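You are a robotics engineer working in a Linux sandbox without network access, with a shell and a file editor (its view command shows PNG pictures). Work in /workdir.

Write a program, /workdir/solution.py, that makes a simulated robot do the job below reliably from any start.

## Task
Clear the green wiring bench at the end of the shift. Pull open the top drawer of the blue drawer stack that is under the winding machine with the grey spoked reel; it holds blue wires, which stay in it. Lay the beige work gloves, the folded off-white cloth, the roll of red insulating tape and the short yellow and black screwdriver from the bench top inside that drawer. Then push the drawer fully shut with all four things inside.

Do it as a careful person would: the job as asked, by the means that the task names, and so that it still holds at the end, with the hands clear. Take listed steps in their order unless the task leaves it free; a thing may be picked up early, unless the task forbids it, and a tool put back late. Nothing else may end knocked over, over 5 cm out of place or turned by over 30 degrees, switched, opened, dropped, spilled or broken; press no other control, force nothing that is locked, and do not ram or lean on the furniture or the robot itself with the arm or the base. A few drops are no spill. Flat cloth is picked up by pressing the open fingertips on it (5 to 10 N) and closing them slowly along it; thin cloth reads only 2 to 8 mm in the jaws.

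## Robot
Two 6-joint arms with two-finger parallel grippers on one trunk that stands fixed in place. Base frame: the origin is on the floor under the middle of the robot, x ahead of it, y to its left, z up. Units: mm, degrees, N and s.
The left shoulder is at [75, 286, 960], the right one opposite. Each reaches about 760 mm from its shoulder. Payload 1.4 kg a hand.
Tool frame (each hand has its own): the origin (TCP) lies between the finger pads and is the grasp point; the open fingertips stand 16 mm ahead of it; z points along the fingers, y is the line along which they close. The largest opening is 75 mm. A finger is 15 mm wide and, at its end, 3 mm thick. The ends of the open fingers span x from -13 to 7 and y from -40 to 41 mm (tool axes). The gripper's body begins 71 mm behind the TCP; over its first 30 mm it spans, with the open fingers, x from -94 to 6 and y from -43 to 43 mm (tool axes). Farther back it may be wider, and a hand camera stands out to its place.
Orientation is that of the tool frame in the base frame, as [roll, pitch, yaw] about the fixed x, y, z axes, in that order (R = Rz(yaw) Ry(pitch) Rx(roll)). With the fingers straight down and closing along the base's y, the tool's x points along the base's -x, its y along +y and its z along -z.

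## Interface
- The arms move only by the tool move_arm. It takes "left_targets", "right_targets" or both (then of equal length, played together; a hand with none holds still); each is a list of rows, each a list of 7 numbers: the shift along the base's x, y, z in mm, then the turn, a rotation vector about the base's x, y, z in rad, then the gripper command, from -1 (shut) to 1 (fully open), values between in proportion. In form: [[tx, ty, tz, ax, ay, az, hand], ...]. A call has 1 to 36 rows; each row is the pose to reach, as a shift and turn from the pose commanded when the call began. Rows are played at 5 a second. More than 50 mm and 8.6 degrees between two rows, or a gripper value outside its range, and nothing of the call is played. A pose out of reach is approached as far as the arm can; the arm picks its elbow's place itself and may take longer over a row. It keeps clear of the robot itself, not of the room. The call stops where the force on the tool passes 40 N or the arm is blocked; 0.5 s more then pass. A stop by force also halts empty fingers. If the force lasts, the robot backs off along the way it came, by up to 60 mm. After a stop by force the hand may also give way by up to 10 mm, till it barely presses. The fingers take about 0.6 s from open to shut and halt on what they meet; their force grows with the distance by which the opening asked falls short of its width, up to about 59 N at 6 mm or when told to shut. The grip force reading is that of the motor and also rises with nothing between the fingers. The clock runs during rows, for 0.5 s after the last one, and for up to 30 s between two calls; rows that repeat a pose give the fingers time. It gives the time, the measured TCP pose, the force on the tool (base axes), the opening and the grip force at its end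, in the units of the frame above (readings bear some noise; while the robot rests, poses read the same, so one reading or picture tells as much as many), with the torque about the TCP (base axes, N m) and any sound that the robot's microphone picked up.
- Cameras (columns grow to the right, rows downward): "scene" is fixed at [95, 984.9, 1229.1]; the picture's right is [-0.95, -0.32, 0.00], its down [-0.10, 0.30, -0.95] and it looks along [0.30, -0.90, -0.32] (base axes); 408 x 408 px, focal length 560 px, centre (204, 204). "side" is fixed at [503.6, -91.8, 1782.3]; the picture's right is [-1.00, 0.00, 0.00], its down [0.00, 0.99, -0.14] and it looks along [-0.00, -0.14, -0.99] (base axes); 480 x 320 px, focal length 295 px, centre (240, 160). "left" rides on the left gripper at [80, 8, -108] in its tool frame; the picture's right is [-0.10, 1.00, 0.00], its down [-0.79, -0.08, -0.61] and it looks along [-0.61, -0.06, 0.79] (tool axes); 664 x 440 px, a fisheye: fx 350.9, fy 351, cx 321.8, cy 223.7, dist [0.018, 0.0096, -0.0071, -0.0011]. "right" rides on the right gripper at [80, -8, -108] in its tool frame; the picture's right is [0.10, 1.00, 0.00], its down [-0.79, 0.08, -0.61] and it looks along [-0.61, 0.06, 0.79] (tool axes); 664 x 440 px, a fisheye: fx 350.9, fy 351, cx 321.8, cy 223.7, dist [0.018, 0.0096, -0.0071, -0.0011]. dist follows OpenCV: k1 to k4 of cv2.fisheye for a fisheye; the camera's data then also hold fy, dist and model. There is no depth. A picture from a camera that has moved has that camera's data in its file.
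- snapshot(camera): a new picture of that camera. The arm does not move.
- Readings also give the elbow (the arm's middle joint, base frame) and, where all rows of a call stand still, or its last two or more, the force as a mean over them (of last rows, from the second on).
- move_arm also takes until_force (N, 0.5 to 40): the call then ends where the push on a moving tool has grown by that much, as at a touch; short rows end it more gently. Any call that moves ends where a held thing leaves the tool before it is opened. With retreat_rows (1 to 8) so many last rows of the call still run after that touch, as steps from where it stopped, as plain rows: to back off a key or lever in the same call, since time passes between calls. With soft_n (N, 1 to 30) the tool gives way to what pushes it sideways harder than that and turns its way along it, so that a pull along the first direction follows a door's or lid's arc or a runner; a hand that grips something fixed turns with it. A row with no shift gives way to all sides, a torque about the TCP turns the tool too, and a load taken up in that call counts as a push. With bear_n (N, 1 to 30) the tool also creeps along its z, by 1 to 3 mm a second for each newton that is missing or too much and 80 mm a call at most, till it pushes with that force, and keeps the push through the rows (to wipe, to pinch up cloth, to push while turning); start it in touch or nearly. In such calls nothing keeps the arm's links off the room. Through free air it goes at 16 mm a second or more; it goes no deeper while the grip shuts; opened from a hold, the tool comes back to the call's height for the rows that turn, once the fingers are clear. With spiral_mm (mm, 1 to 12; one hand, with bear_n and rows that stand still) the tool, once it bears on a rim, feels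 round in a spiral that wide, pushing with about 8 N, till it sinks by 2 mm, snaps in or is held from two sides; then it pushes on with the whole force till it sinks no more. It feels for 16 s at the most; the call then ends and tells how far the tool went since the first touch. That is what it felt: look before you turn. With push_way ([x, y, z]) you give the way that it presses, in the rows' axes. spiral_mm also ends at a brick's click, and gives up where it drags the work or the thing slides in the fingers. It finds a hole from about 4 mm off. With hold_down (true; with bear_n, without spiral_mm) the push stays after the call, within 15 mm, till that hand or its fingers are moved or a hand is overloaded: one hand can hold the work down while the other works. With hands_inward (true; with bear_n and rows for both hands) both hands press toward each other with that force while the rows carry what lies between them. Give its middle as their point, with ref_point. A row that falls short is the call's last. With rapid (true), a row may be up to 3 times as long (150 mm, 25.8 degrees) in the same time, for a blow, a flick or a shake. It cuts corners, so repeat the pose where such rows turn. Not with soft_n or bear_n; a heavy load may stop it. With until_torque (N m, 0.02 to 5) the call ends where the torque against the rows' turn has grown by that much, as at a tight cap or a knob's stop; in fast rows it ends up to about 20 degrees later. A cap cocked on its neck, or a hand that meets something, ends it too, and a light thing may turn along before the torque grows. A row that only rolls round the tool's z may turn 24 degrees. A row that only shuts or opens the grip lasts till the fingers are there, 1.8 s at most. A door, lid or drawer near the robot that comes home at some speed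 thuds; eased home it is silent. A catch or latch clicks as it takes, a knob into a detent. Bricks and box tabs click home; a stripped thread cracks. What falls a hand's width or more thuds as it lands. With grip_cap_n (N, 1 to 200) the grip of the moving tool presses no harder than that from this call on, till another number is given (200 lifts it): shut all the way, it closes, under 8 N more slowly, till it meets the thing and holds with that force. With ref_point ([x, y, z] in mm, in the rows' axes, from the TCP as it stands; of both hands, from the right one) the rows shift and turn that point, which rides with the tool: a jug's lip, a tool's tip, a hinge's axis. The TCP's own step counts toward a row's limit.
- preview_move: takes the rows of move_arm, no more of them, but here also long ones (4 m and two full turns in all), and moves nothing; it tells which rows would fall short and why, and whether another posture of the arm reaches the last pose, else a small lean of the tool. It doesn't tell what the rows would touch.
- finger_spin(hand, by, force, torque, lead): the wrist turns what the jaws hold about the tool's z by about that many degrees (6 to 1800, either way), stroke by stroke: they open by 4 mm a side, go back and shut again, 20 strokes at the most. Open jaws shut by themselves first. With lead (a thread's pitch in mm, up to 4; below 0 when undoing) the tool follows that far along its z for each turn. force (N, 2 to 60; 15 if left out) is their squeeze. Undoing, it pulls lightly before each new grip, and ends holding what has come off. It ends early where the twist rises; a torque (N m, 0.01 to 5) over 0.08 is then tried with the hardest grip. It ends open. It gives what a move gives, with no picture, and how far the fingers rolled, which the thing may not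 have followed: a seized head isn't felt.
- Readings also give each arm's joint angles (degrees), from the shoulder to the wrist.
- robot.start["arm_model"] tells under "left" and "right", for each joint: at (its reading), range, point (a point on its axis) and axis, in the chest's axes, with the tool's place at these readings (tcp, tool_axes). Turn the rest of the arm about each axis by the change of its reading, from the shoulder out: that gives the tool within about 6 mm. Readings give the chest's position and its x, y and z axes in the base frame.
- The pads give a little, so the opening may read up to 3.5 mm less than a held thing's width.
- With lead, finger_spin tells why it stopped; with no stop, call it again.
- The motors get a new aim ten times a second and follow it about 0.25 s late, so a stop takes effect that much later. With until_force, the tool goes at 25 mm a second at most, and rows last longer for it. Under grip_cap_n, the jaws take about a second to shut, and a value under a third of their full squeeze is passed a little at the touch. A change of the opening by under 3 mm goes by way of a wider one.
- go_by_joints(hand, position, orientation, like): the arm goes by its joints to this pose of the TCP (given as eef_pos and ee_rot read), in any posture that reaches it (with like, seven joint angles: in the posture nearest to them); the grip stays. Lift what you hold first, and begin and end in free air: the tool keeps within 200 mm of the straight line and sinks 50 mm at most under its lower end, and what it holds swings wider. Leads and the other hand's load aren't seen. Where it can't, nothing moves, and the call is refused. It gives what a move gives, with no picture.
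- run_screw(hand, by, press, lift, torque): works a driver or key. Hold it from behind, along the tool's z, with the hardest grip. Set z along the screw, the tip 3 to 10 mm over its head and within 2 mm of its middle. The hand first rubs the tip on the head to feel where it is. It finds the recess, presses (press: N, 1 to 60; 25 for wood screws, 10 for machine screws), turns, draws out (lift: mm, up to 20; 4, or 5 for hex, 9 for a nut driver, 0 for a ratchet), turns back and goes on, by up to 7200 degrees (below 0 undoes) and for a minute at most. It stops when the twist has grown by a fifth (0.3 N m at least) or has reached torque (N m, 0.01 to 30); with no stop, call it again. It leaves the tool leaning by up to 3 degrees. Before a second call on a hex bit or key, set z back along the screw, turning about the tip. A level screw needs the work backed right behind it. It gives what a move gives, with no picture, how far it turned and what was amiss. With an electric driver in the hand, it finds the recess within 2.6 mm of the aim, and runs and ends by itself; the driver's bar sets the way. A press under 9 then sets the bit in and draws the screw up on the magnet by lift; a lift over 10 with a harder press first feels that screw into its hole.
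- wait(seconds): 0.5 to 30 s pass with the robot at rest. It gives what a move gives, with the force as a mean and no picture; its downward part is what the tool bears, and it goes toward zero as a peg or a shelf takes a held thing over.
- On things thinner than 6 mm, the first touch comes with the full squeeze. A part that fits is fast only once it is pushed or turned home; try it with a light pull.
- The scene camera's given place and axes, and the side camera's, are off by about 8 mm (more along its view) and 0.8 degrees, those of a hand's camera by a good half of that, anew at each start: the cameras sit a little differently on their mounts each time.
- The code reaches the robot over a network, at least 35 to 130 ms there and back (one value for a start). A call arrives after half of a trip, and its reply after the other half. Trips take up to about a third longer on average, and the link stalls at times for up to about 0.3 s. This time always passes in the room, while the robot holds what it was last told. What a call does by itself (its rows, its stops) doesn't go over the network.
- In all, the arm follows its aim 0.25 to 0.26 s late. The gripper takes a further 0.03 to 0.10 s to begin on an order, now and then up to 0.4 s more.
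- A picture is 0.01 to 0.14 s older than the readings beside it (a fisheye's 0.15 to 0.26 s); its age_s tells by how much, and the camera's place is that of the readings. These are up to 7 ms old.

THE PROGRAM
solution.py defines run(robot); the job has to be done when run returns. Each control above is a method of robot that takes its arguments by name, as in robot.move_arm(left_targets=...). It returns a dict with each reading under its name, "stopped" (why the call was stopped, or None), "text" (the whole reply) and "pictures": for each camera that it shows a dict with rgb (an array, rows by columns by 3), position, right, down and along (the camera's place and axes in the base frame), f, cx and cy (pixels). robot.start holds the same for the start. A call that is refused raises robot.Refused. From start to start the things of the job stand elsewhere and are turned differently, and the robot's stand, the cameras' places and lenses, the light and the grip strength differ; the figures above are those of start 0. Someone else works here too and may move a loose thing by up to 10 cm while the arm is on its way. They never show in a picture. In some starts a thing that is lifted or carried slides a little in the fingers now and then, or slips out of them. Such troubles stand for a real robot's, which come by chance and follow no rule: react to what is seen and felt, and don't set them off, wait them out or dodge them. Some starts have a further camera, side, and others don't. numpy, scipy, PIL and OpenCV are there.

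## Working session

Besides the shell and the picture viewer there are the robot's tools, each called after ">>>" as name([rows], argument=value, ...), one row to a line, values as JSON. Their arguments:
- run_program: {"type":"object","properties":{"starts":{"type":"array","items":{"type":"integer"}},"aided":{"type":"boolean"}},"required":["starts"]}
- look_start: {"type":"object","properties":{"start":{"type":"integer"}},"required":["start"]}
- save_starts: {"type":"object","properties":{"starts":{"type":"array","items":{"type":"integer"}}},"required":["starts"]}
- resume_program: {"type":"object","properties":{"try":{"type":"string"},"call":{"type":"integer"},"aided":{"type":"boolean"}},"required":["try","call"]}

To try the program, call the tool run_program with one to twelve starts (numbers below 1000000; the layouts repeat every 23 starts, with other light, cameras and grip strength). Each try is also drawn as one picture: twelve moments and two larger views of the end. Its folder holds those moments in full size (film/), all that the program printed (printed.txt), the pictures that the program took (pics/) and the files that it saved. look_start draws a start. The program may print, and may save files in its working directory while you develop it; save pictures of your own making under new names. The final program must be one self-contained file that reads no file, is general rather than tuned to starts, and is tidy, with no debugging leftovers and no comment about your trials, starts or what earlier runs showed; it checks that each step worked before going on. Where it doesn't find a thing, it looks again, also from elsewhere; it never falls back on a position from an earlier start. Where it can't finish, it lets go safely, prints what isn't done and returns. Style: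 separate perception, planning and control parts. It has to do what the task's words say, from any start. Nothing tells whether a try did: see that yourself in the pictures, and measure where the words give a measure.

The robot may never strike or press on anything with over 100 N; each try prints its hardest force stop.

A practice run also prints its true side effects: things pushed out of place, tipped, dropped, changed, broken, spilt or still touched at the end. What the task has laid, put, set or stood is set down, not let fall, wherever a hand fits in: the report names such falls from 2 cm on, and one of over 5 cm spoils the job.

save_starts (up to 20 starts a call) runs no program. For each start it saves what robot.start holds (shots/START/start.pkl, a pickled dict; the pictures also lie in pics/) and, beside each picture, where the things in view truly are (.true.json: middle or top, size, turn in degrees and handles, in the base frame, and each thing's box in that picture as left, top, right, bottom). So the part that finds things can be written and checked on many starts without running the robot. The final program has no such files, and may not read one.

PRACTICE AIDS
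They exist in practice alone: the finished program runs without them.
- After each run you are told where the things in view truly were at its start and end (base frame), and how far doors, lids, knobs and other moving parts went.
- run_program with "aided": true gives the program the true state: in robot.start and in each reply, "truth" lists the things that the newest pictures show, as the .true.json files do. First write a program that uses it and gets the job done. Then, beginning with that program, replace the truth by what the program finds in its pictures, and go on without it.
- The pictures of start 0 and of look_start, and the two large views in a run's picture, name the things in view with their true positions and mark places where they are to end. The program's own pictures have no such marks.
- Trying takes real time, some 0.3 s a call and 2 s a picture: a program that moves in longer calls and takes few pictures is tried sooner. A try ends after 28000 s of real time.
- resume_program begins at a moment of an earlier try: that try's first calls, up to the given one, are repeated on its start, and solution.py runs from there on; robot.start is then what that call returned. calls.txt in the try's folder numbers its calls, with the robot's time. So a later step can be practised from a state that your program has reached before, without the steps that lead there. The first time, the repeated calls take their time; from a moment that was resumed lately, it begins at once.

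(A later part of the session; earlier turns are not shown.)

```bash
cd /workdir; cat src/a_head.py src/a2_model.py src/d_control.py
```

```text
"""Clear the wiring bench: open the drawer, lay four things in it, push it shut.

Parts: geometry helpers, perception, planning, control, and the job itself.
Units are mm, degrees in the constants and radians inside.

The bench frame has its origin on the floor under the middle of the shut
drawer's handle, x along the bench (to the left for one who faces it), y out of
the bench along the drawer's runners and z up.
"""
import contextlib
import itertools
from dataclasses import dataclass, replace

import cv2
import numpy as np
from scipy import linalg, ndimage
from scipy.spatial.transform import Rotation

# =============================================================================
# Geometry helpers
# =============================================================================

ALONG, OUT, UP = np.eye(3)


class Failure(Exception):
    """A step of the job cannot be done."""


class Setback(Exception):
    """A step of the job did not work, and may be tried again."""


class Bump(Setback):
    """A move has been stopped by force."""


def unit(v):
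    v = np.asarray(v, float)
    return v / np.maximum(np.linalg.norm(v, axis=-1, keepdims=True), 1e-12)


def turn(vector):
    """Rotation matrix of a rotation vector."""
    return Rotation.from_rotvec(vector).as_matrix()


def turn_vector(matrix):
    return Rotation.from_matrix(matrix).as_rotvec()


def heading(angle):
    """Level unit vector(s) at an angle from the x axis."""
    angle = np.asarray(angle, float)
    return np.stack([np.cos(angle), np.sin(angle), np.zeros_like(angle)], -1)


def bearing(vector):
    return np.arctan2(vector[..., 1], vector[..., 0])


def wrap(angle, period=2 * np.pi):
    return (angle + period / 2) % period - period / 2


@dataclass
class Pose:
    """A frame: its origin p and its axes, the columns of R."""
    p: np.ndarray
    R: np.ndarray

    def out(self, points):
        return np.asarray(points, float) @ self.R.T + self.p

    def into(self, points):
        return (np.asarray(points, float) - self.p) @ self.R

    def __matmul__(self, other):
        return Pose(self.out(other.p), self.R @ other.R)

    def inverse(self):
        return Pose(-self.p @ self.R, self.R.T)

    def shifted(self, shift):
        return Pose(self.p + shift, self.R)

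    def moved(self, move):
        """Turned about its origin by the first three values, and shifted by the last three."""
        return Pose(self.p + move[3:], turn(move[:3]) @ self.R)

    def backed(self, distance):
        return self.shifted(-distance * self.R[:, 2])

    def toward(self, other, part):
        swing = turn_vector(other.R @ self.R.T)
        return Pose(self.p + part * (other.p - self.p), turn(part * swing) @ self.R)

    def gap(self, other):
        """Distance and angle to another pose."""
        return np.linalg.norm(other.p - self.p), np.linalg.norm(turn_vector(other.R @ self.R.T))


def level_pose(point, angle):
    return Pose(np.asarray(point, float), turn(angle * UP))


def tool_axes(way, closing):
    """Orientation with the fingers along one direction, closing as near as can be along another."""
    z = unit(way)
    y = unit(closing - z * np.sum(closing * z, -1, keepdims=True))
    return np.stack([np.cross(y, z), y, np.broadcast_to(z, y.shape)], -1)


def leaning(azimuth, tilt, roll=0.0):
    """Orientations with the fingers tilted from straight down toward an azimuth.

    With no roll they close along a level line, and the camera is on the lower side.
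    """
    azimuth, tilt, roll = np.broadcast_arrays(azimuth, tilt, roll)
    way = heading(azimuth) * np.sin(tilt)[..., None] - UP * np.cos(tilt)[..., None]
    level = heading(azimuth + np.pi / 2)
    return tool_axes(way, level * np.cos(roll)[..., None] + np.cross(way, level) * np.sin(roll)[..., None])


def moved_box(box, shift):
    return tuple(np.add(box, np.repeat(shift, 2)))


def box_round(points, margin=0.0):
    return tuple(np.ravel([np.min(points, 0) - margin, np.max(points, 0) + margin], order="F"))


def box_middle(box):
    return np.reshape(box, (3, 2)).mean(1)


def grid(*ranges):
    """All combinations of some values, as one flat array for each."""
    return [values.ravel().astype(float) for values in np.meshgrid(*ranges, indexing="ij")]


def level_grid(area, height, step):
    """Points on a level area (x, x, y, y), in rows."""
    x, y = np.meshgrid(np.arange(area[0], area[1] + 1e-6, step), np.arange(area[2], area[3] + 1e-6, step))
    return np.stack([x, y, np.full_like(x, height)], -1)


def degrees(first, last, step):
    return np.radians(np.arange(first, last + step / 2, step))


# =============================================================================
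# The work place and the robot (boxes are x, x, y, y, z, z)
# =============================================================================

TOP = 800.0                 # height of the bench top
EDGE = -22.0                # y of its front edge
HANDLE = 699.0              # height of the drawer's handle
WALL = (220.0, 714.0)       # x and height of the rim of its side walls
FLOOR = 605.0               # height of the drawer's floor
INSIDE = (-216, 216, -460, -57)     # of the shut drawer
PULLS = (380, 350, 320, 300, 280)   # how far the drawer may be drawn; its runners end at 400
WIDE = 330                  # far enough to leave room behind the wires
AJAR = 0.1                  # stands for a drawer that may or may not be shut

MAT = (-1500, 252, -712, -23.5, 795.5, TOP)
BOARD = (-1500, 256, -23, EDGE, 759, 795.5)         # the wooden edge under the mat
LABELS = [(-75, 75, -35, -35, 715, 744), (-75, 75, -35, -35, 552, 581)]     # of the top drawer and the next
STACK = (-238, 241, -51, -35, 98, 592)              # fronts of the lower drawers
BAR = (88, 6.2)                                     # a handle's half length and radius
HANDLES = (536, 163)                                # height of the second handle, and drop to the next
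FLANGE = (-228.6, -247, 998, 109)                   # middle and radius of the wooden reel's face
FURNITURE = [(-1600, 1200, -750, EDGE, 759, TOP),   # bench top
             (-238, 800, -700, -35, 0, 760),        # drawer stacks
             (-95, 95, -35, 8, 0, 545)]             # handles of the lower drawers
DRAWER = [(-238, 239, -52, -35, 590, 747), (-220, 220, -460, -35, 595, FLOOR),  # front, floor
          (-226, -214, -460, -35, 595, 718), (214, 226, -460, -35, 595, 718)]   # sides
ROUND_HANDLE = (-92, 92, -35, 7, HANDLE - 9, HANDLE + 9)
MACHINES = [(-338.5, 220, -440, -201, TOP, 819),      # winder: plate
            (-767, -570, -458, -143.5, TOP, 838),     # crimper: plate
            (-90, 0, -355, -255, 820, 965),         # winder: counter
            (95, 165, -280, -185, 1040, 1110),      # winder: crank
            (-745, -615, -440, -320, 840, 1140),    # crimper: column
            (-745, -615, -440, -165, 940, 1140),    # crimper: head
            (-665, -595, -540, -270, 1120, 1400),   # crimper: reel
            (310, 620, -480, -130, TOP, 930)]       # heater on the next bench
REELS = [(-228, 1000, 112, -385, -245), (125, 1000, 108, -385, -265)]   # x, z, radius, y, y

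FINGER = np.array([(-44, 0, -38.5), (-7.6, 0, 15.3), (4.9, 0, 15.9), (7.3, 1.6, 14.2),      # its outline, from
                   (7.7, 6.2, -13.3), (7.7, 21.7, -50.5), (8.5, 22.6, -59.6)])              # the pad's plane

# How far things may be off, as square roots of covariances, in radians and mm.
MOUNT_SPREAD = np.diag(np.repeat([0.008, 4.0], 3))      # a hand's camera on its gripper
FIXED_SPREAD = np.diag(np.repeat([0.014, 8.0], 3))      # a fixed camera
HAND_SPREAD = np.diag(np.repeat([0.045, 6.0], 3))       # a tool from its reading
REMNANT_SPREAD = np.diag(np.repeat([0.013, 5.5], 3))    # the same, once the joints' zeros are known
ZEROS_SPREAD = np.diag([0.014, 0.006, 0.009, 0.05, 0.028, 0.04]) + np.outer([0, -0.027, -0.038, 0, 0, 0], np.eye(6)[3])
EDGE_NOISE = 2.5                # pixels

TRUNK = [(-90, 171, -438, 438, 780, 858), (-70, 70, -70, 70, 0, 785),   # in the base frame
         (-85, -20, -32, 32, 850, 2000)]
BENCH_AREAS = [(-130, 170, -195, -25), (-620, -360, -195, -25), (-400, -120, -195, -25),     # its free parts
               (-565, -345, -420, -195), (60, 250, -195, -25), (-760, -560, -140, -25)]
THINGS = ("gloves", "cloth", "tape", "screwdriver")
GRIPS = {"handle": (5, 20), "wall": (1, 12), "gloves": (12, 42),       # openings that tell a good grip
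         "cloth": (1.2, 25), "tape": (52, 68), "screwdriver": (24, 42)}
HANG = 115.0                # how far the cloth hangs below the TCP
GLOVES_SPAN = 140.0         # how far the gloves stand out ahead of it
SIDES = ("left", "right")
CAMERA = np.array([80.0, 0.0, -108.0])  # about where a hand's camera is, in the tool frame
FULL_OPENING = 75.0
TIP = np.array([-3.0, 0.0, 16.0])       # the middle of the fingers' ends, in the tool frame
REST = {"left": np.radians([75, 105, 100, 80, 0, 0]), "right": np.radians([-75, 105, 100, 80, 0, 0])}
NO_LOAD = np.zeros((0, 4))
JOINT_WEIGHTS = np.array([500.0, 450.0, 400.0, 260.0, 200.0, 140.0])    # mm of travel for a radian


# =============================================================================
# Control
# =============================================================================

class Hand:
    """One arm with its gripper. Poses are in the bench frame.

    aim is where the tool is told to be, pose where it is: as read, and mended by what its camera has
    found to be amiss with the readings. Of that, the joints' zeros hold everywhere; the remnant holds
    near the last look, and doubt grows to 1 as the hand goes away from there.
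    """
    MAX_ROWS = 36

    def __init__(self, robot, side, base, readings):
        self.robot, self.side, self.base = robot, side, base
        self.arm = Arm(robot.start, side, base)
        self.width = FULL_OPENING
        self.held, self.load, self.least_opening = None, NO_LOAD, 0.0
        self.missed = set()     # what it has failed to grip
        self.zeros_covariance, self.remnant, self.doubt = ZEROS_SPREAD @ ZEROS_SPREAD.T, np.zeros(6), 1.0
        self.note(readings)
        self.aim = self.pose

    def note(self, readings):
        self.read = self.base @ read_tool(readings, self.side)
        self.opening = readings[f"{self.side}_opening"]
        self.force = self.base.R @ readings[f"{self.side}_ft_force"]

    def error(self, pose):
        """The move from the tool's reading to the tool, near a pose."""
        return self.arm.jacobian(pose) @ self.arm.zeros + self.remnant

    @property
    def pose(self):
        return self.read.moved(self.error(self.read))

    @property
    def posture(self):
        return self.arm.posture(self.read) + self.arm.zeros

    @property
    def spread(self):
        """How far the pose may still be off."""
        jacobian = self.arm.jacobian(self.read)
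        return self.doubt * np.linalg.cholesky(jacobian @ self.zeros_covariance @ jacobian.T + REMNANT_SPREAD ** 2)

    def mend(self, error, learn):
        """Take the pose to be off by a further move. A good look from a new place tells of the zeros, too."""
        self.remnant = self.remnant + error
        if learn and self.doubt == 1:
            jacobian = self.arm.jacobian(self.read)
            gain = self.zeros_covariance @ jacobian.T @ np.linalg.inv(self.spread @ self.spread.T)
            self.zeros_covariance -= gain @ jacobian @ self.zeros_covariance
            self.arm.zeros += gain @ self.remnant
            self.remnant -= jacobian @ gain @ self.remnant
        self.aim, self.doubt = self.pose, 0.5

    def play(self, poses, widths=None, **options):
        """Run through poses, a row each."""
        widths = [self.width] * len(poses) if widths is None else widths
        for first in range(0, len(poses), self.MAX_ROWS):
            part, before = slice(first, first + self.MAX_ROWS), self.posture
            start, *goals = (pose.moved(-self.error(pose)) for pose in [self.aim, *poses[part]])
            rows = [[*(goal.p - start.p) @ self.base.R, *turn_vector(goal.R @ start.R.T) @ self.base.R,
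                     2 * width / FULL_OPENING - 1] for goal, width in zip(goals, widths[part])]
            reply = self.robot.move_arm(**{f"{self.side}_targets": np.round(rows, 5).tolist()}, **options)
            self.note(reply)
            self.aim, self.width = poses[part][-1], widths[part][-1]
            self.doubt = min(self.doubt + travel(before, self.posture) / 500, 1.0)
            stopped, short = reply["stopped"], any("out of reach" in key for key in reply)
            if short and self.pose.gap(self.aim)[0] > 40:
                stopped = stopped or "it cannot go that way"
            if stopped or short:
                self.aim = self.pose
            if self.held and self.opening < self.least_opening:
                name, self.held, self.load = self.held, None, NO_LOAD
                raise Setback(f"the {name} slipped from the fingers")
            if stopped:
                raise (Bump if "force" in stopped else Setback)(f"the {self.side} arm was stopped: {stopped}")

    def along(self, goals, step=20.0, **options):
        """Go in straight lines through some poses."""
        poses = [self.aim]
        for goal in goals:
            start = poses[-1]
            distance, angle = start.gap(goal)
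            count = int(max(distance / step, angle / 0.09)) + 1
            poses += [start.toward(goal, (i + 1) / count) for i in range(count)]
        self.play(poses[1:], **options)

    def shift(self, shift, step=20.0, **options):
        self.along([self.aim.shifted(shift)], step, **options)

    def press(self, way, free, most, due=None, give=5.5, step=7.0):
        """Go along way until the tool stands against something. Returns by how much it is held back, or 0.

        Friction swamps light forces, so a touch is told from how far the tool trails its aim. The
        first stretch is free of touch. Short of the point where the touch is due, it takes more
        to tell one from a joint that sticks.
        """
        self.shift(free * way, 8.0 if free < 60 else 14.0)
        trails, force = [(self.aim.p - self.pose.p) @ way], self.force
        for _ in range(int(np.ceil((most - free) / step))):
            off, goal = self.pose.p - self.aim.p, self.aim.shifted(step * way)
            if not self.held:
                self.aim = self.aim.shifted((off - (off @ way) * way) / 2)
            try:
                self.along([goal], 9.0 if step > 5 else 3.0)
            except Bump:
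                return 1.0
            trails.append((self.aim.p - self.pose.p) @ way)
            held_back, stalls = trails[-1] - min(trails[-4:]), trails[-1] - trails[-2] > 0.7 * step
            early = due is not None and (due - self.pose.p) @ way > 8
            if stalls and held_back > (2.6 * step if early else give) or (force - self.force) @ way > 11:
                return max(held_back, 1.0)
        return 0.0

    def follow(self, route, step=35.0):
        """Go along a route of postures, easing in and out."""
        self.remnant, self.doubt = np.zeros(6), 1.0
        self.aim = self.pose
        f = self.arm.frames(np.vstack([between(a, b, 3.0) for a, b in zip(route, route[1:])]))
        turns = np.linalg.norm(turn_vector(f["R"][1:] @ np.swapaxes(f["R"][:-1], 1, 2)), axis=1)
        shifts = np.linalg.norm(np.diff(f["p"], axis=0), axis=1)
        rows = np.r_[0, np.cumsum(np.maximum(shifts / step, turns / 0.11))]
        speeds = np.ones(int(rows[-1]) + 2)
        speeds[[0, -1]] = 0.5
        marks = np.searchsorted(rows, np.cumsum(speeds) / speeds.sum() * rows[-1]).clip(0, len(rows) - 1)
        self.play([Pose(f["p"][i], f["R"][i]) for i in marks])

    def settle(self, goal, tolerance=1.5, tries=2):
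        """Take up what the soft joints leave between the aim and the pose."""
        for _ in range(tries):
            distance, angle = self.pose.gap(goal)
            if distance < tolerance and angle < 0.02:
                break
            self.aim = self.pose
            self.along([goal])
        self.aim = goal

    def set_width(self, width, rows=2):
        if width != self.width:
            self.play([self.aim] * rows, [width] * rows)

    def grip(self, name, force, rows=5):
        """Shut the fingers on a thing with a force at the most, and check that they hold it."""
        widths = np.linspace(self.width, 0, rows) if rows > 5 else np.zeros(rows)
        self.play([self.aim] * rows, list(widths), grip_cap_n=force)
        self.least_opening, most = GRIPS[name]
        if not self.least_opening < self.opening < most:
            self.missed.add(name)
            raise Setback(f"the fingers did not get the {name}")
        self.held, self.least_opening = name, 0.6 * self.least_opening

    def let_go(self, width):
        self.held, self.load = None, NO_LOAD
        self.set_width(min(width, FULL_OPENING), 3)


def read_tool(reply, side):
    rotation = Rotation.from_euler("xyz", reply[f"{side}_ee_rot"], degrees=True)
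    return Pose(np.array(reply[f"{side}_eef_pos"]), rotation.as_matrix())
```

```bash
cd /workdir; cat src/e_job.py
```

```text
class Worker:
    """Both arms and the cameras, with what is known of the bench: how to go about and to look."""

    def __init__(self, robot):
        self.robot, self.eyes = robot, Eyes(robot)
        self.drawn = 0.0        # how far the drawer is out
        self.things = {}        # on the bench, as last seen
        self.laid = {}          # boxes round what lies in the drawer
        self.base, readings = self.find_base()
        self.hands = [Hand(robot, side, self.base, readings) for side in SIDES]
        self.working = self.hands[0]

    def find_base(self):
        """Where the robot stands. If that does not show, the hands are raised and turned for other views."""
        readings, shots = self.robot.start, self.robot.start["pictures"]
        for _ in range(3):
            base = self.eyes.find_base(shots, readings)
            if base:
                return base, readings
            rows = [[0, 0, 10 * i, 0, 0, 0.1 * i, 1] for i in range(1, 5)]
            readings = self.robot.move_arm(left_targets=rows, right_targets=rows)
            shots = {name: self.eyes.shoot(name) for name in shots}
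        raise Failure("the bench and its drawers were not found")

    def other(self, hand):
        return self.hands[hand is self.hands[0]]

    def room(self, hand, without=None, alone=False):
        """The obstacles for a hand; alone, with the other one at rest."""
        other = self.other(hand)
        return Room(self.base, self.drawn, DRAWER + [ROUND_HANDLE] * (without != "handle"),
                    [thing.box for name, thing in self.things.items() if name != without],
                    other.arm.balls(REST[other.side] if alone else other.posture))

    def choose(self, planner, without=None, hands=None):
        """The hand with the best plan and its key poses, or two Nones. The other hand goes to rest."""
        plans = [(hand, planner(self.room(hand, without, alone=True), hand)) for hand in hands or self.hands]
        plans = [(hand, plan) for hand, plan in plans if plan]
        if not plans:
            return None, None
        hand, plan = min(plans, key=lambda pair: pair[1].cost + 0.5 * (pair[0] is not self.working))
        self.rest(self.other(hand))
        self.working = hand
        return hand, plan.poses

    def rest(self, hand):
        if travel(hand.posture, REST[hand.side]) > 60:
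            self.working = hand
            self.go(hand, hand.arm.pose(REST[hand.side]))

    def go(self, hand, *poses):
        """Go through free air by way of some poses."""
        room, route = self.room(hand), [hand.posture]
        for pose in poses:
            leg = find_route(room, hand.arm, route[-1], hand.arm.posture(pose), hand.opening, hand.load)
            if leg is None:
                raise Setback(f"there is no free way for the {hand.side} arm")
            route += leg[1:]
        hand.follow(route)

    def lower(self, hand):
        """Bring what a hand holds down on to the bench, if it is over that, or else into the drawer."""
        ahead = GLOVES_SPAN * hand.pose.R[:, 2] * (hand.held == "gloves")
        x, y, _ = hand.pose.p + ahead / 2
        ground = TOP if y < EDGE - 30 else FLOOR
        if ground == FLOOR:
            hand.shift((np.clip(x, -120, 120) - x) * ALONG)
            hand.shift((box_middle(open_floor(self.drawn))[1] / 2 - y) * OUT)
        height = hand.pose.p[2] - ground
        free = height + ahead[2] - (HANG if hand.held == "cloth" else 40)
        hand.shift(hand.press(-UP, max(free, 7), height, give=8) * UP)

    def back_off(self):
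        """Set down whatever the working hand holds, and draw the hand back."""
        hand = self.working
        if hand.held in THINGS:
            with contextlib.suppress(Setback):
                self.lower(hand)
        hand.let_go(max(hand.opening + 14, 36))
        room = self.room(hand)
        plan = plan_escape(room, hand.arm, hand.pose, hand.opening)
        if plan and room.clearance(hand.arm, hand.posture, hand.opening) < 60:
            hand.play(plan.poses)

    def look(self, hand, drawer_doubt=5.0):
        """Take a picture with a hand's camera, and mend by it the hand's pose and how far the drawer is out."""
        picture = self.eyes.hand_picture(hand.side, self.eyes.shoot(hand.side), hand.pose, hand.opening, hand.spread)
        move, fits = align([picture], borders_of(bench_bodies(self.drawn)), bench_solids(self.drawn),
                           (0, drawer_doubt * (self.drawn > 0), 0))
        if fits.sum() < 20:
            picture.error = np.zeros(6)
        else:
            hand.mend(picture.error, learn=fits.sum() > 130 and not hand.held)
            self.drawn += move[1]
        return picture

    def sight(self, picture, names):
        """Note where a picture shows some things on the bench. Returns the names of those that it shows."""
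        found = []
        for name in names:
            solids = bench_solids(self.drawn)
            solids += [thing.box for other, thing in self.things.items() if other == "gloves" != name]
            thing = find_thing(picture, name, solids)
            if not thing and name in self.things:
                thing = track_thing(picture, self.things[name], solids)
            if thing:
                self.things[name] = thing
                found.append(name)
        return found

    def view(self, area, height, used=None, hands=None, near=None):
        """A picture of a level area, taken away from the used places; its own is added to them."""
        used = [] if used is None else used
        hand, poses = self.choose(lambda room, hand: plan_view(
            room, hand.arm, area, height, hand.posture if near is None else near, used), hands=hands)
        if not hand:
            raise Setback("no hand can get a view")
        used.append(poses[0].p)
        self.go(hand, poses[0])
        hand.set_width(FULL_OPENING)
        return self.look(hand)

    def search_bench(self, *names, rounds=2):
        """Look for things where they last were and then all over the bench. Returns whether all were found."""
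        areas = [box_round(self.things.pop(name).middle[None], 130) for name in names if name in self.things]
        used = []
        for area in areas + rounds * BENCH_AREAS:
            self.sight(self.view(area, TOP, used), [name for name in THINGS if name not in {**self.laid, **self.things}])
            if all(name in self.things for name in names):
                return True
        return False

    def search_drawer(self, name, views):
        """A box round a thing in the drawer, or None if a number of views do not show it."""
        used = []
        for _ in range(views):
            box = find_in_drawer(self.view(open_floor(self.drawn, 30), FLOOR, used), name, self.drawn)
            if box:
                return box
        return None


# =============================================================================
# The job
# =============================================================================

class Job(Worker):
    def __init__(self, robot):
        super().__init__(robot)
        self.taken = set()      # what has left the bench; if it gets lost, it may be anywhere
        self.wires_lead = None  # y of the wires' front in the shut drawer
        self.doubted = 0 * UP   # a place of the gloves that has been checked again from above

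    def do(self):
        """Do the job. Returns what is not done."""
        if not self.attempt(self.open_drawer, 4):
            return ["the drawer is not open, and nothing is laid in it"]
        if self.drawn < WIDE:
            self.attempt(self.slide_drawer, 2, PULLS[0])
        self.attempt(lambda: self.search_bench(*THINGS, rounds=1), 2)
        for name in 2 * THINGS:     # one thing may be in the way of another
            if name not in self.laid:
                self.attempt(self.put_away, 8, name)
        missing = [f"not in the drawer: the {name}" for name in THINGS if name not in self.laid]
        if missing or not self.attempt(self.shut_drawer, 4):
            missing.append("the drawer is not shut")
        for hand in self.hands:
            self.attempt(self.rest, 2, hand)
        return missing

    def attempt(self, step, tries, *arguments):
        """Do a step, again after each setback. Returns whether it was done."""
        for _ in range(tries):
            try:
                step(*arguments)
                return True
            except Failure as failure:
                print(failure)
                return False
            except (Setback, self.robot.Refused) as setback:
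                print(setback)
                with contextlib.suppress(Setback):
                    self.back_off()
        return False

    # ---- the drawer

    def take_hold(self, part, planner):
        """Grip the drawer's handle or wall. Returns the hand, and its poses half way and at the end of the move."""
        hand, poses = self.choose(lambda room, hand: planner(room, hand.arm), part)
        if not hand:
            raise Failure(f"the drawer's {part} is out of reach")
        planned = self.drawn
        clear, before, on, half, end, _ = poses
        self.go(hand, clear)
        hand.set_width(handle_opening(before) if part == "handle" else FULL_OPENING)
        self.look(hand)
        hand.along([before.shifted((self.drawn - planned) * OUT)], 12)
        hand.settle(hand.aim, tries=1)
        self.look(hand)
        on = on.shifted((self.drawn - planned) * OUT)
        for goal in (on.backed(22), on):
            hand.along([goal], 8)
            hand.settle(goal)
        hand.grip(part, 30)
        return hand, half, end

    @contextlib.contextmanager
    def moving_drawer(self, hand):
        """Keep track of the drawer while a hand moves it; then let go of it and look."""
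        lead = hand.pose.p[1] - self.drawn
        try:
            yield
        finally:
            self.drawn = max(hand.pose.p[1] - lead, AJAR)
        on = hand.pose
        hand.let_go(35)
        hand.settle(on, 4, 1)
        hand.along([on.backed(58)], 15)
        self.look(hand, 10)

    def move_drawer(self, part, planner):
        """Take the drawer to where a plan leads."""
        hand, half, end = self.take_hold(part, planner)
        with self.moving_drawer(hand):
            hand.along([half, end], 14)
            lag = (end.p[1] - hand.pose.p[1]) * OUT
            hand.shift(lag)
            hand.shift(-lag)

    def see_wires(self):
        """Note where the wires are. From then on they tell whether the drawer has gone along with the hand."""
        wires = self.search_drawer("wires", 3)
        if not wires:
            raise Setback("the blue wires do not show in the drawer")
        self.wires_lead = self.wires_lead or wires[3] - self.drawn
        if abs(wires[3] - self.wires_lead - self.drawn) > 35:
            self.drawn = wires[3] - self.wires_lead
        self.laid["wires"] = wires

    def open_drawer(self):
        if self.drawn < PULLS[-1] - 25:
            self.move_drawer("handle", plan_pull)
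        self.see_wires()
        if self.drawn < PULLS[-1] - 25:
            raise Setback("the drawer is not open")

    def slide_drawer(self, goal):
        """Move the open drawer by its wall, where its handle is too close under the robot."""
        if abs(self.drawn - goal) > 25:
            self.move_drawer("wall", lambda room, arm: plan_slide(room, arm, goal))
        self.see_wires()
        if abs(self.drawn - goal) > 25:
            raise Setback("the drawer has not gone along with the hand")

    def shut_drawer(self):
        """Push the drawer in, ease it home until it stands, and see that it is shut."""
        if not any(plan_drawer(self.room(hand, "handle", alone=True), hand.arm) for hand in self.hands):
            self.slide_drawer(PULLS[-1] - 20)
        hand, half, end = self.take_hold("handle", plan_drawer)
        with self.moving_drawer(hand):
            if self.drawn > 80:
                hand.along([half, end.shifted(30 * OUT)], 14)
            left = hand.aim.p[1] - end.p[1]
            pressed = hand.press(-OUT, min(left / 2, 10), left + 50, give=6.5, step=3)
            hand.shift(min(pressed, 5) * OUT)
        if not pressed or self.drawn > 4:
            self.drawn = max(self.drawn, AJAR)
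            raise Setback("the drawer is not fully shut")
        self.drawn = 0.0

    # ---- the things

    def put_away(self, name):
        """Take a thing from the bench, lay it in the drawer, and see that it is there."""
        box = self.search_drawer(name, 1) if name in self.taken else None
        self.taken.discard(name)
        if not box:
            if name not in self.things and not self.search_bench(name):
                self.taken.add(name)
                raise Failure(f"the {name} was not found")
            box = {"gloves": self.lay_gloves, "cloth": self.lay_cloth}.get(name, self.lay_small)(name)
            if not self.search_drawer(name, 3):
                raise Setback(f"the {name} does not show in the drawer")
        self.laid[name] = box

    def lifted(self, name):
        self.taken.add(name)
        return self.things.pop(name)

    def close_in(self, hand, name, width, far, over, on):
        """Come over a thing, following it as it is seen. Returns where the pose on it has got to."""
        planned = self.things[name]
        self.go(hand, far)
        hand.set_width(width, 3)
        for _ in range(2):
            if not self.sight(self.look(hand), [name]):
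                self.search_bench(name)
                raise Setback(f"the {name} is not where it was")
            goal, below = (self.things[name].follow(planned, pose) for pose in (over, on))
            distance, angle = goal.gap(over)
            if distance > 30 or angle > 0.45 or not feasible(self.room(hand, name), hand.arm, below, hand.opening):
                raise Setback(f"the {name} has moved")
            hand.along([goal])
            hand.settle(goal)
        return below

    def drag(self, name, planner):
        """Slide a thing over the bench with the shut fingers, and look where it has got to."""
        hand, poses = self.choose(planner, name)
        if not hand:
            raise Failure(f"the {name} is out of reach")
        far, over, on, end, _ = poses
        hand.press(-UP, HOVER - 14, HOVER + 45, self.close_in(hand, name, 0, far, over, on).p)
        hand.shift(end.p - on.p, 8)
        self.things[name] = self.things[name].shifted(end.p - on.p)
        hand.shift(60 * UP)
        self.search_bench(name)

    def reach(self, name, planner):
        """The hand and the key poses that take a thing from above; it is dragged nearer if need be."""
        for _ in range(4):
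            if name not in self.things:
                raise Setback(f"the {name} is not where it was")
            thing = self.things[name]
            hand, poses = self.choose(lambda room, hand: planner(room, hand.arm, thing), name)
            if hand:
                return hand, poses
            self.drag(name, lambda room, hand: plan_fetch(room, hand.arm, name, thing))
        raise Failure(f"the {name} is out of reach")

    def come_down(self, hand, name, poses):
        """Bring the open fingers down on the bench at a thing. Returns how far they are pressed."""
        on = self.close_in(hand, name, grasp_opening(self.things[name]), *poses)
        pressed = hand.press(-UP, HOVER - 14, HOVER + 45, on.p)
        if hand.pose.p[2] > on.p[2] + 11:
            raise Setback(f"the fingers did not get down at the {name}")
        return pressed

    def deliver(self, hand, step, *arguments):
        """Do a step with what is held; after a setback that leaves it in the fingers, lift it and try again."""
        for _ in range(3):
            try:
                return step(hand, *arguments)
            except Setback as setback:
                if not hand.held:
                    raise
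                print(setback)
                hand.shift(max(TOP + 60 - hand.pose.p[2], 20) * UP, 10)
        return step(hand, *arguments)

    def carry(self, hand, goal):
        """Take what is held to a pose over the drawer, keeping over the bench or the drawer."""
        height = TOP + 40 - min(hand.load[:, 2] - hand.load[:, 3])
        corner = np.array([np.clip(hand.pose.p[0], -170, 170), EDGE - 30, height])
        plan = plan_passage(self.room(hand), hand.arm, hand.posture, hand.arm.posture(goal), corner,
                            hand.opening, hand.load)
        self.go(hand, *(plan.poses if plan else []), goal)
        self.look(hand)
        hand.settle(goal, 4, 1)

    def lay_gloves(self, name):
        def planner(room, hand):
            return plan_gloves(room, hand.arm, self.things[name], self.laid["wires"])

        hand, poses = self.choose(planner, name)
        if hand:
            picture = self.view(self.things[name].box, TOP, hands=[hand], near=hand.arm.posture(poses[0]))
            if not self.sight(picture, [name]) and not self.search_bench(name):
                raise Failure("the gloves were not found")
        gloves = self.things[name]
        hand, poses = self.choose(planner, name)
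        if not hand or overhang(gloves)[1] < EDGE + 12 * any(name in one.missed for one in self.hands):
            self.drag(name, lambda room, hand: plan_nudge(room, hand.arm, gloves, self.laid["wires"]))
            raise Setback("the gloves had to be drawn to where they can be gripped")
        before, on, lifted, along, out, low, standing, down, back, clear = poses
        self.go(hand, before)
        hand.set_width(62)
        if not still_there(self.look(hand), gloves) and np.linalg.norm(gloves.middle - self.doubted) > 15:
            self.doubted = gloves.middle
            raise Setback("the gloves seem to have moved")
        hand.settle(before)
        distance = before.gap(on)[0]
        pressed = hand.press(unit(on.p - before.p), distance - 17, distance + 25, on.p, give=2.5, step=2.8)
        free = hand.pose.p[1] + 1.5 - 18 * on.R[2, 2]      # the lower finger closes up past the bench's edge
        hand.shift(pressed * OUT)
        hand.settle(Pose(np.array([on.p[0], free, on.p[2]]), on.R), tries=3)
        hand.grip(name, 200)
        self.lifted(name)
        hand.shift(25 * UP, 10)
        self.deliver(hand, Hand.along, [lifted, along], 12)
        self.deliver(hand, self.stand_gloves, out, low, standing)
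        start, parts = hand.aim, np.linspace(0, 1, 15)[1:]
        hand.held = None        # they slide from the opening fingers as these go down
        hand.play([start.toward(down, part).shifted(12 * np.sin(np.pi * part) * OUT) for part in parts],
                  list(30 + 36 * parts))
        hand.along([back], 5)
        hand.along([clear])
        x = down.p[0] - on.p[0] + gloves.middle[0]
        return x - 135, x + 130, down.p[1] - 125, down.p[1] + 15, FLOOR, FLOOR + 26

    @staticmethod
    def stand_gloves(hand, out, low, standing):
        """Lower the gloves past the bench's edge until their far side stands on the drawer's floor."""
        for poses in ([out], [low, standing.shifted(20 * UP)]):
            hand.along(poses, 14)
            hand.settle(poses[-1], 6, 1)
        hand.shift(-25 * UP, 7)
        if hand.pose.gap(standing)[0] > 22:
            raise Setback("the gloves did not get down into the drawer")

    def lay_cloth(self, name):
        hand, poses = self.reach(name, plan_pinch)
        self.come_down(hand, name, poses)
        hand.shift(-6 * UP, 5)
        hand.grip(name, 200, rows=12)
        hand.load = np.array([[0, 0, -30, 45.0], [0, 0, -80, 45]])
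        self.lifted(name)
        hand.along([hand.aim.shifted(shift) for shift in (40 * UP, 110 * UP + 10 * OUT, 160 * UP + 50 * OUT)], 12)
        return self.deliver(hand, self.spread, poses[-1])

    def spread(self, hand, grip):
        """Lay the hanging cloth flat in the drawer. Returns a box round it."""
        plan = plan_spread(self.room(hand), hand.arm, grip, self.laid)
        if not plan:
            raise Setback("there is no place for the cloth")
        high, touching, half, down = plan.poses
        self.carry(hand, high)
        hand.along([touching], 15)
        hand.along([half, down], 10)
        hand.let_go(40)
        forward = unit((down.p - touching.p) * [1, 1, 0])
        hand.along([hand.aim.shifted(40 * UP + 10 * forward), half.shifted(130 * UP)], 15)
        return box_round((touching.p + down.p)[None] / 2, 70)

    def lay_small(self, name):
        shunned = list(({"screwdriver": CORNER, **self.laid} if name == "tape" else self.laid).items())
        hand, poses = self.reach(name, lambda room, arm, thing: plan_transfer(room, arm, thing, shunned))
        hand.shift((self.come_down(hand, name, poses) + 2) * UP)
        hand.grip(name, 25)
        hand.load = np.array([[0, 0, -5, 32.0]])
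        thing, grip = self.lifted(name), hand.pose
        hand.shift(60 * UP, 12)
        return self.deliver(hand, self.set_down, thing, grip, shunned)

    def set_down(self, hand, thing, grip, shunned):
        """Set a small thing down in the drawer, away from what is shunned. Returns a box round it."""
        plan = plan_set_down(self.room(hand), hand.arm, thing, grip, shunned)
        if not plan:
            raise Setback(f"there is no place for the {hand.held}")
        over, on = plan.poses
        box = box_round(on.out(grip.into(thing.outline + 15 * UP)), -4)
        self.carry(hand, over)
        shunned.append(("bump", box))       # in case it has to be tried elsewhere
        depth, way = over.gap(on)[0], unit(on.p - over.p)
        pressed = hand.press(way, depth - 65, depth + 30, give=8)
        if hand.pose.p[2] > on.p[2] + 15 + 15 * sum(name == "bump" for name, _ in shunned):
            raise Setback(f"the {hand.held} did not get down to the drawer's floor")
        hand.shift(-0.7 * pressed * way)
        hand.let_go(hand.opening + 16)
        hand.shift(-40 * way, 8)
        hand.along([over])
        return box


def run(robot):
    try:
        missing = Job(robot).do()
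    except Failure as failure:
        missing = [str(failure)]
    print("Not done: " + "; ".join(missing) if missing else "The bench is cleared and the drawer is shut.")
```

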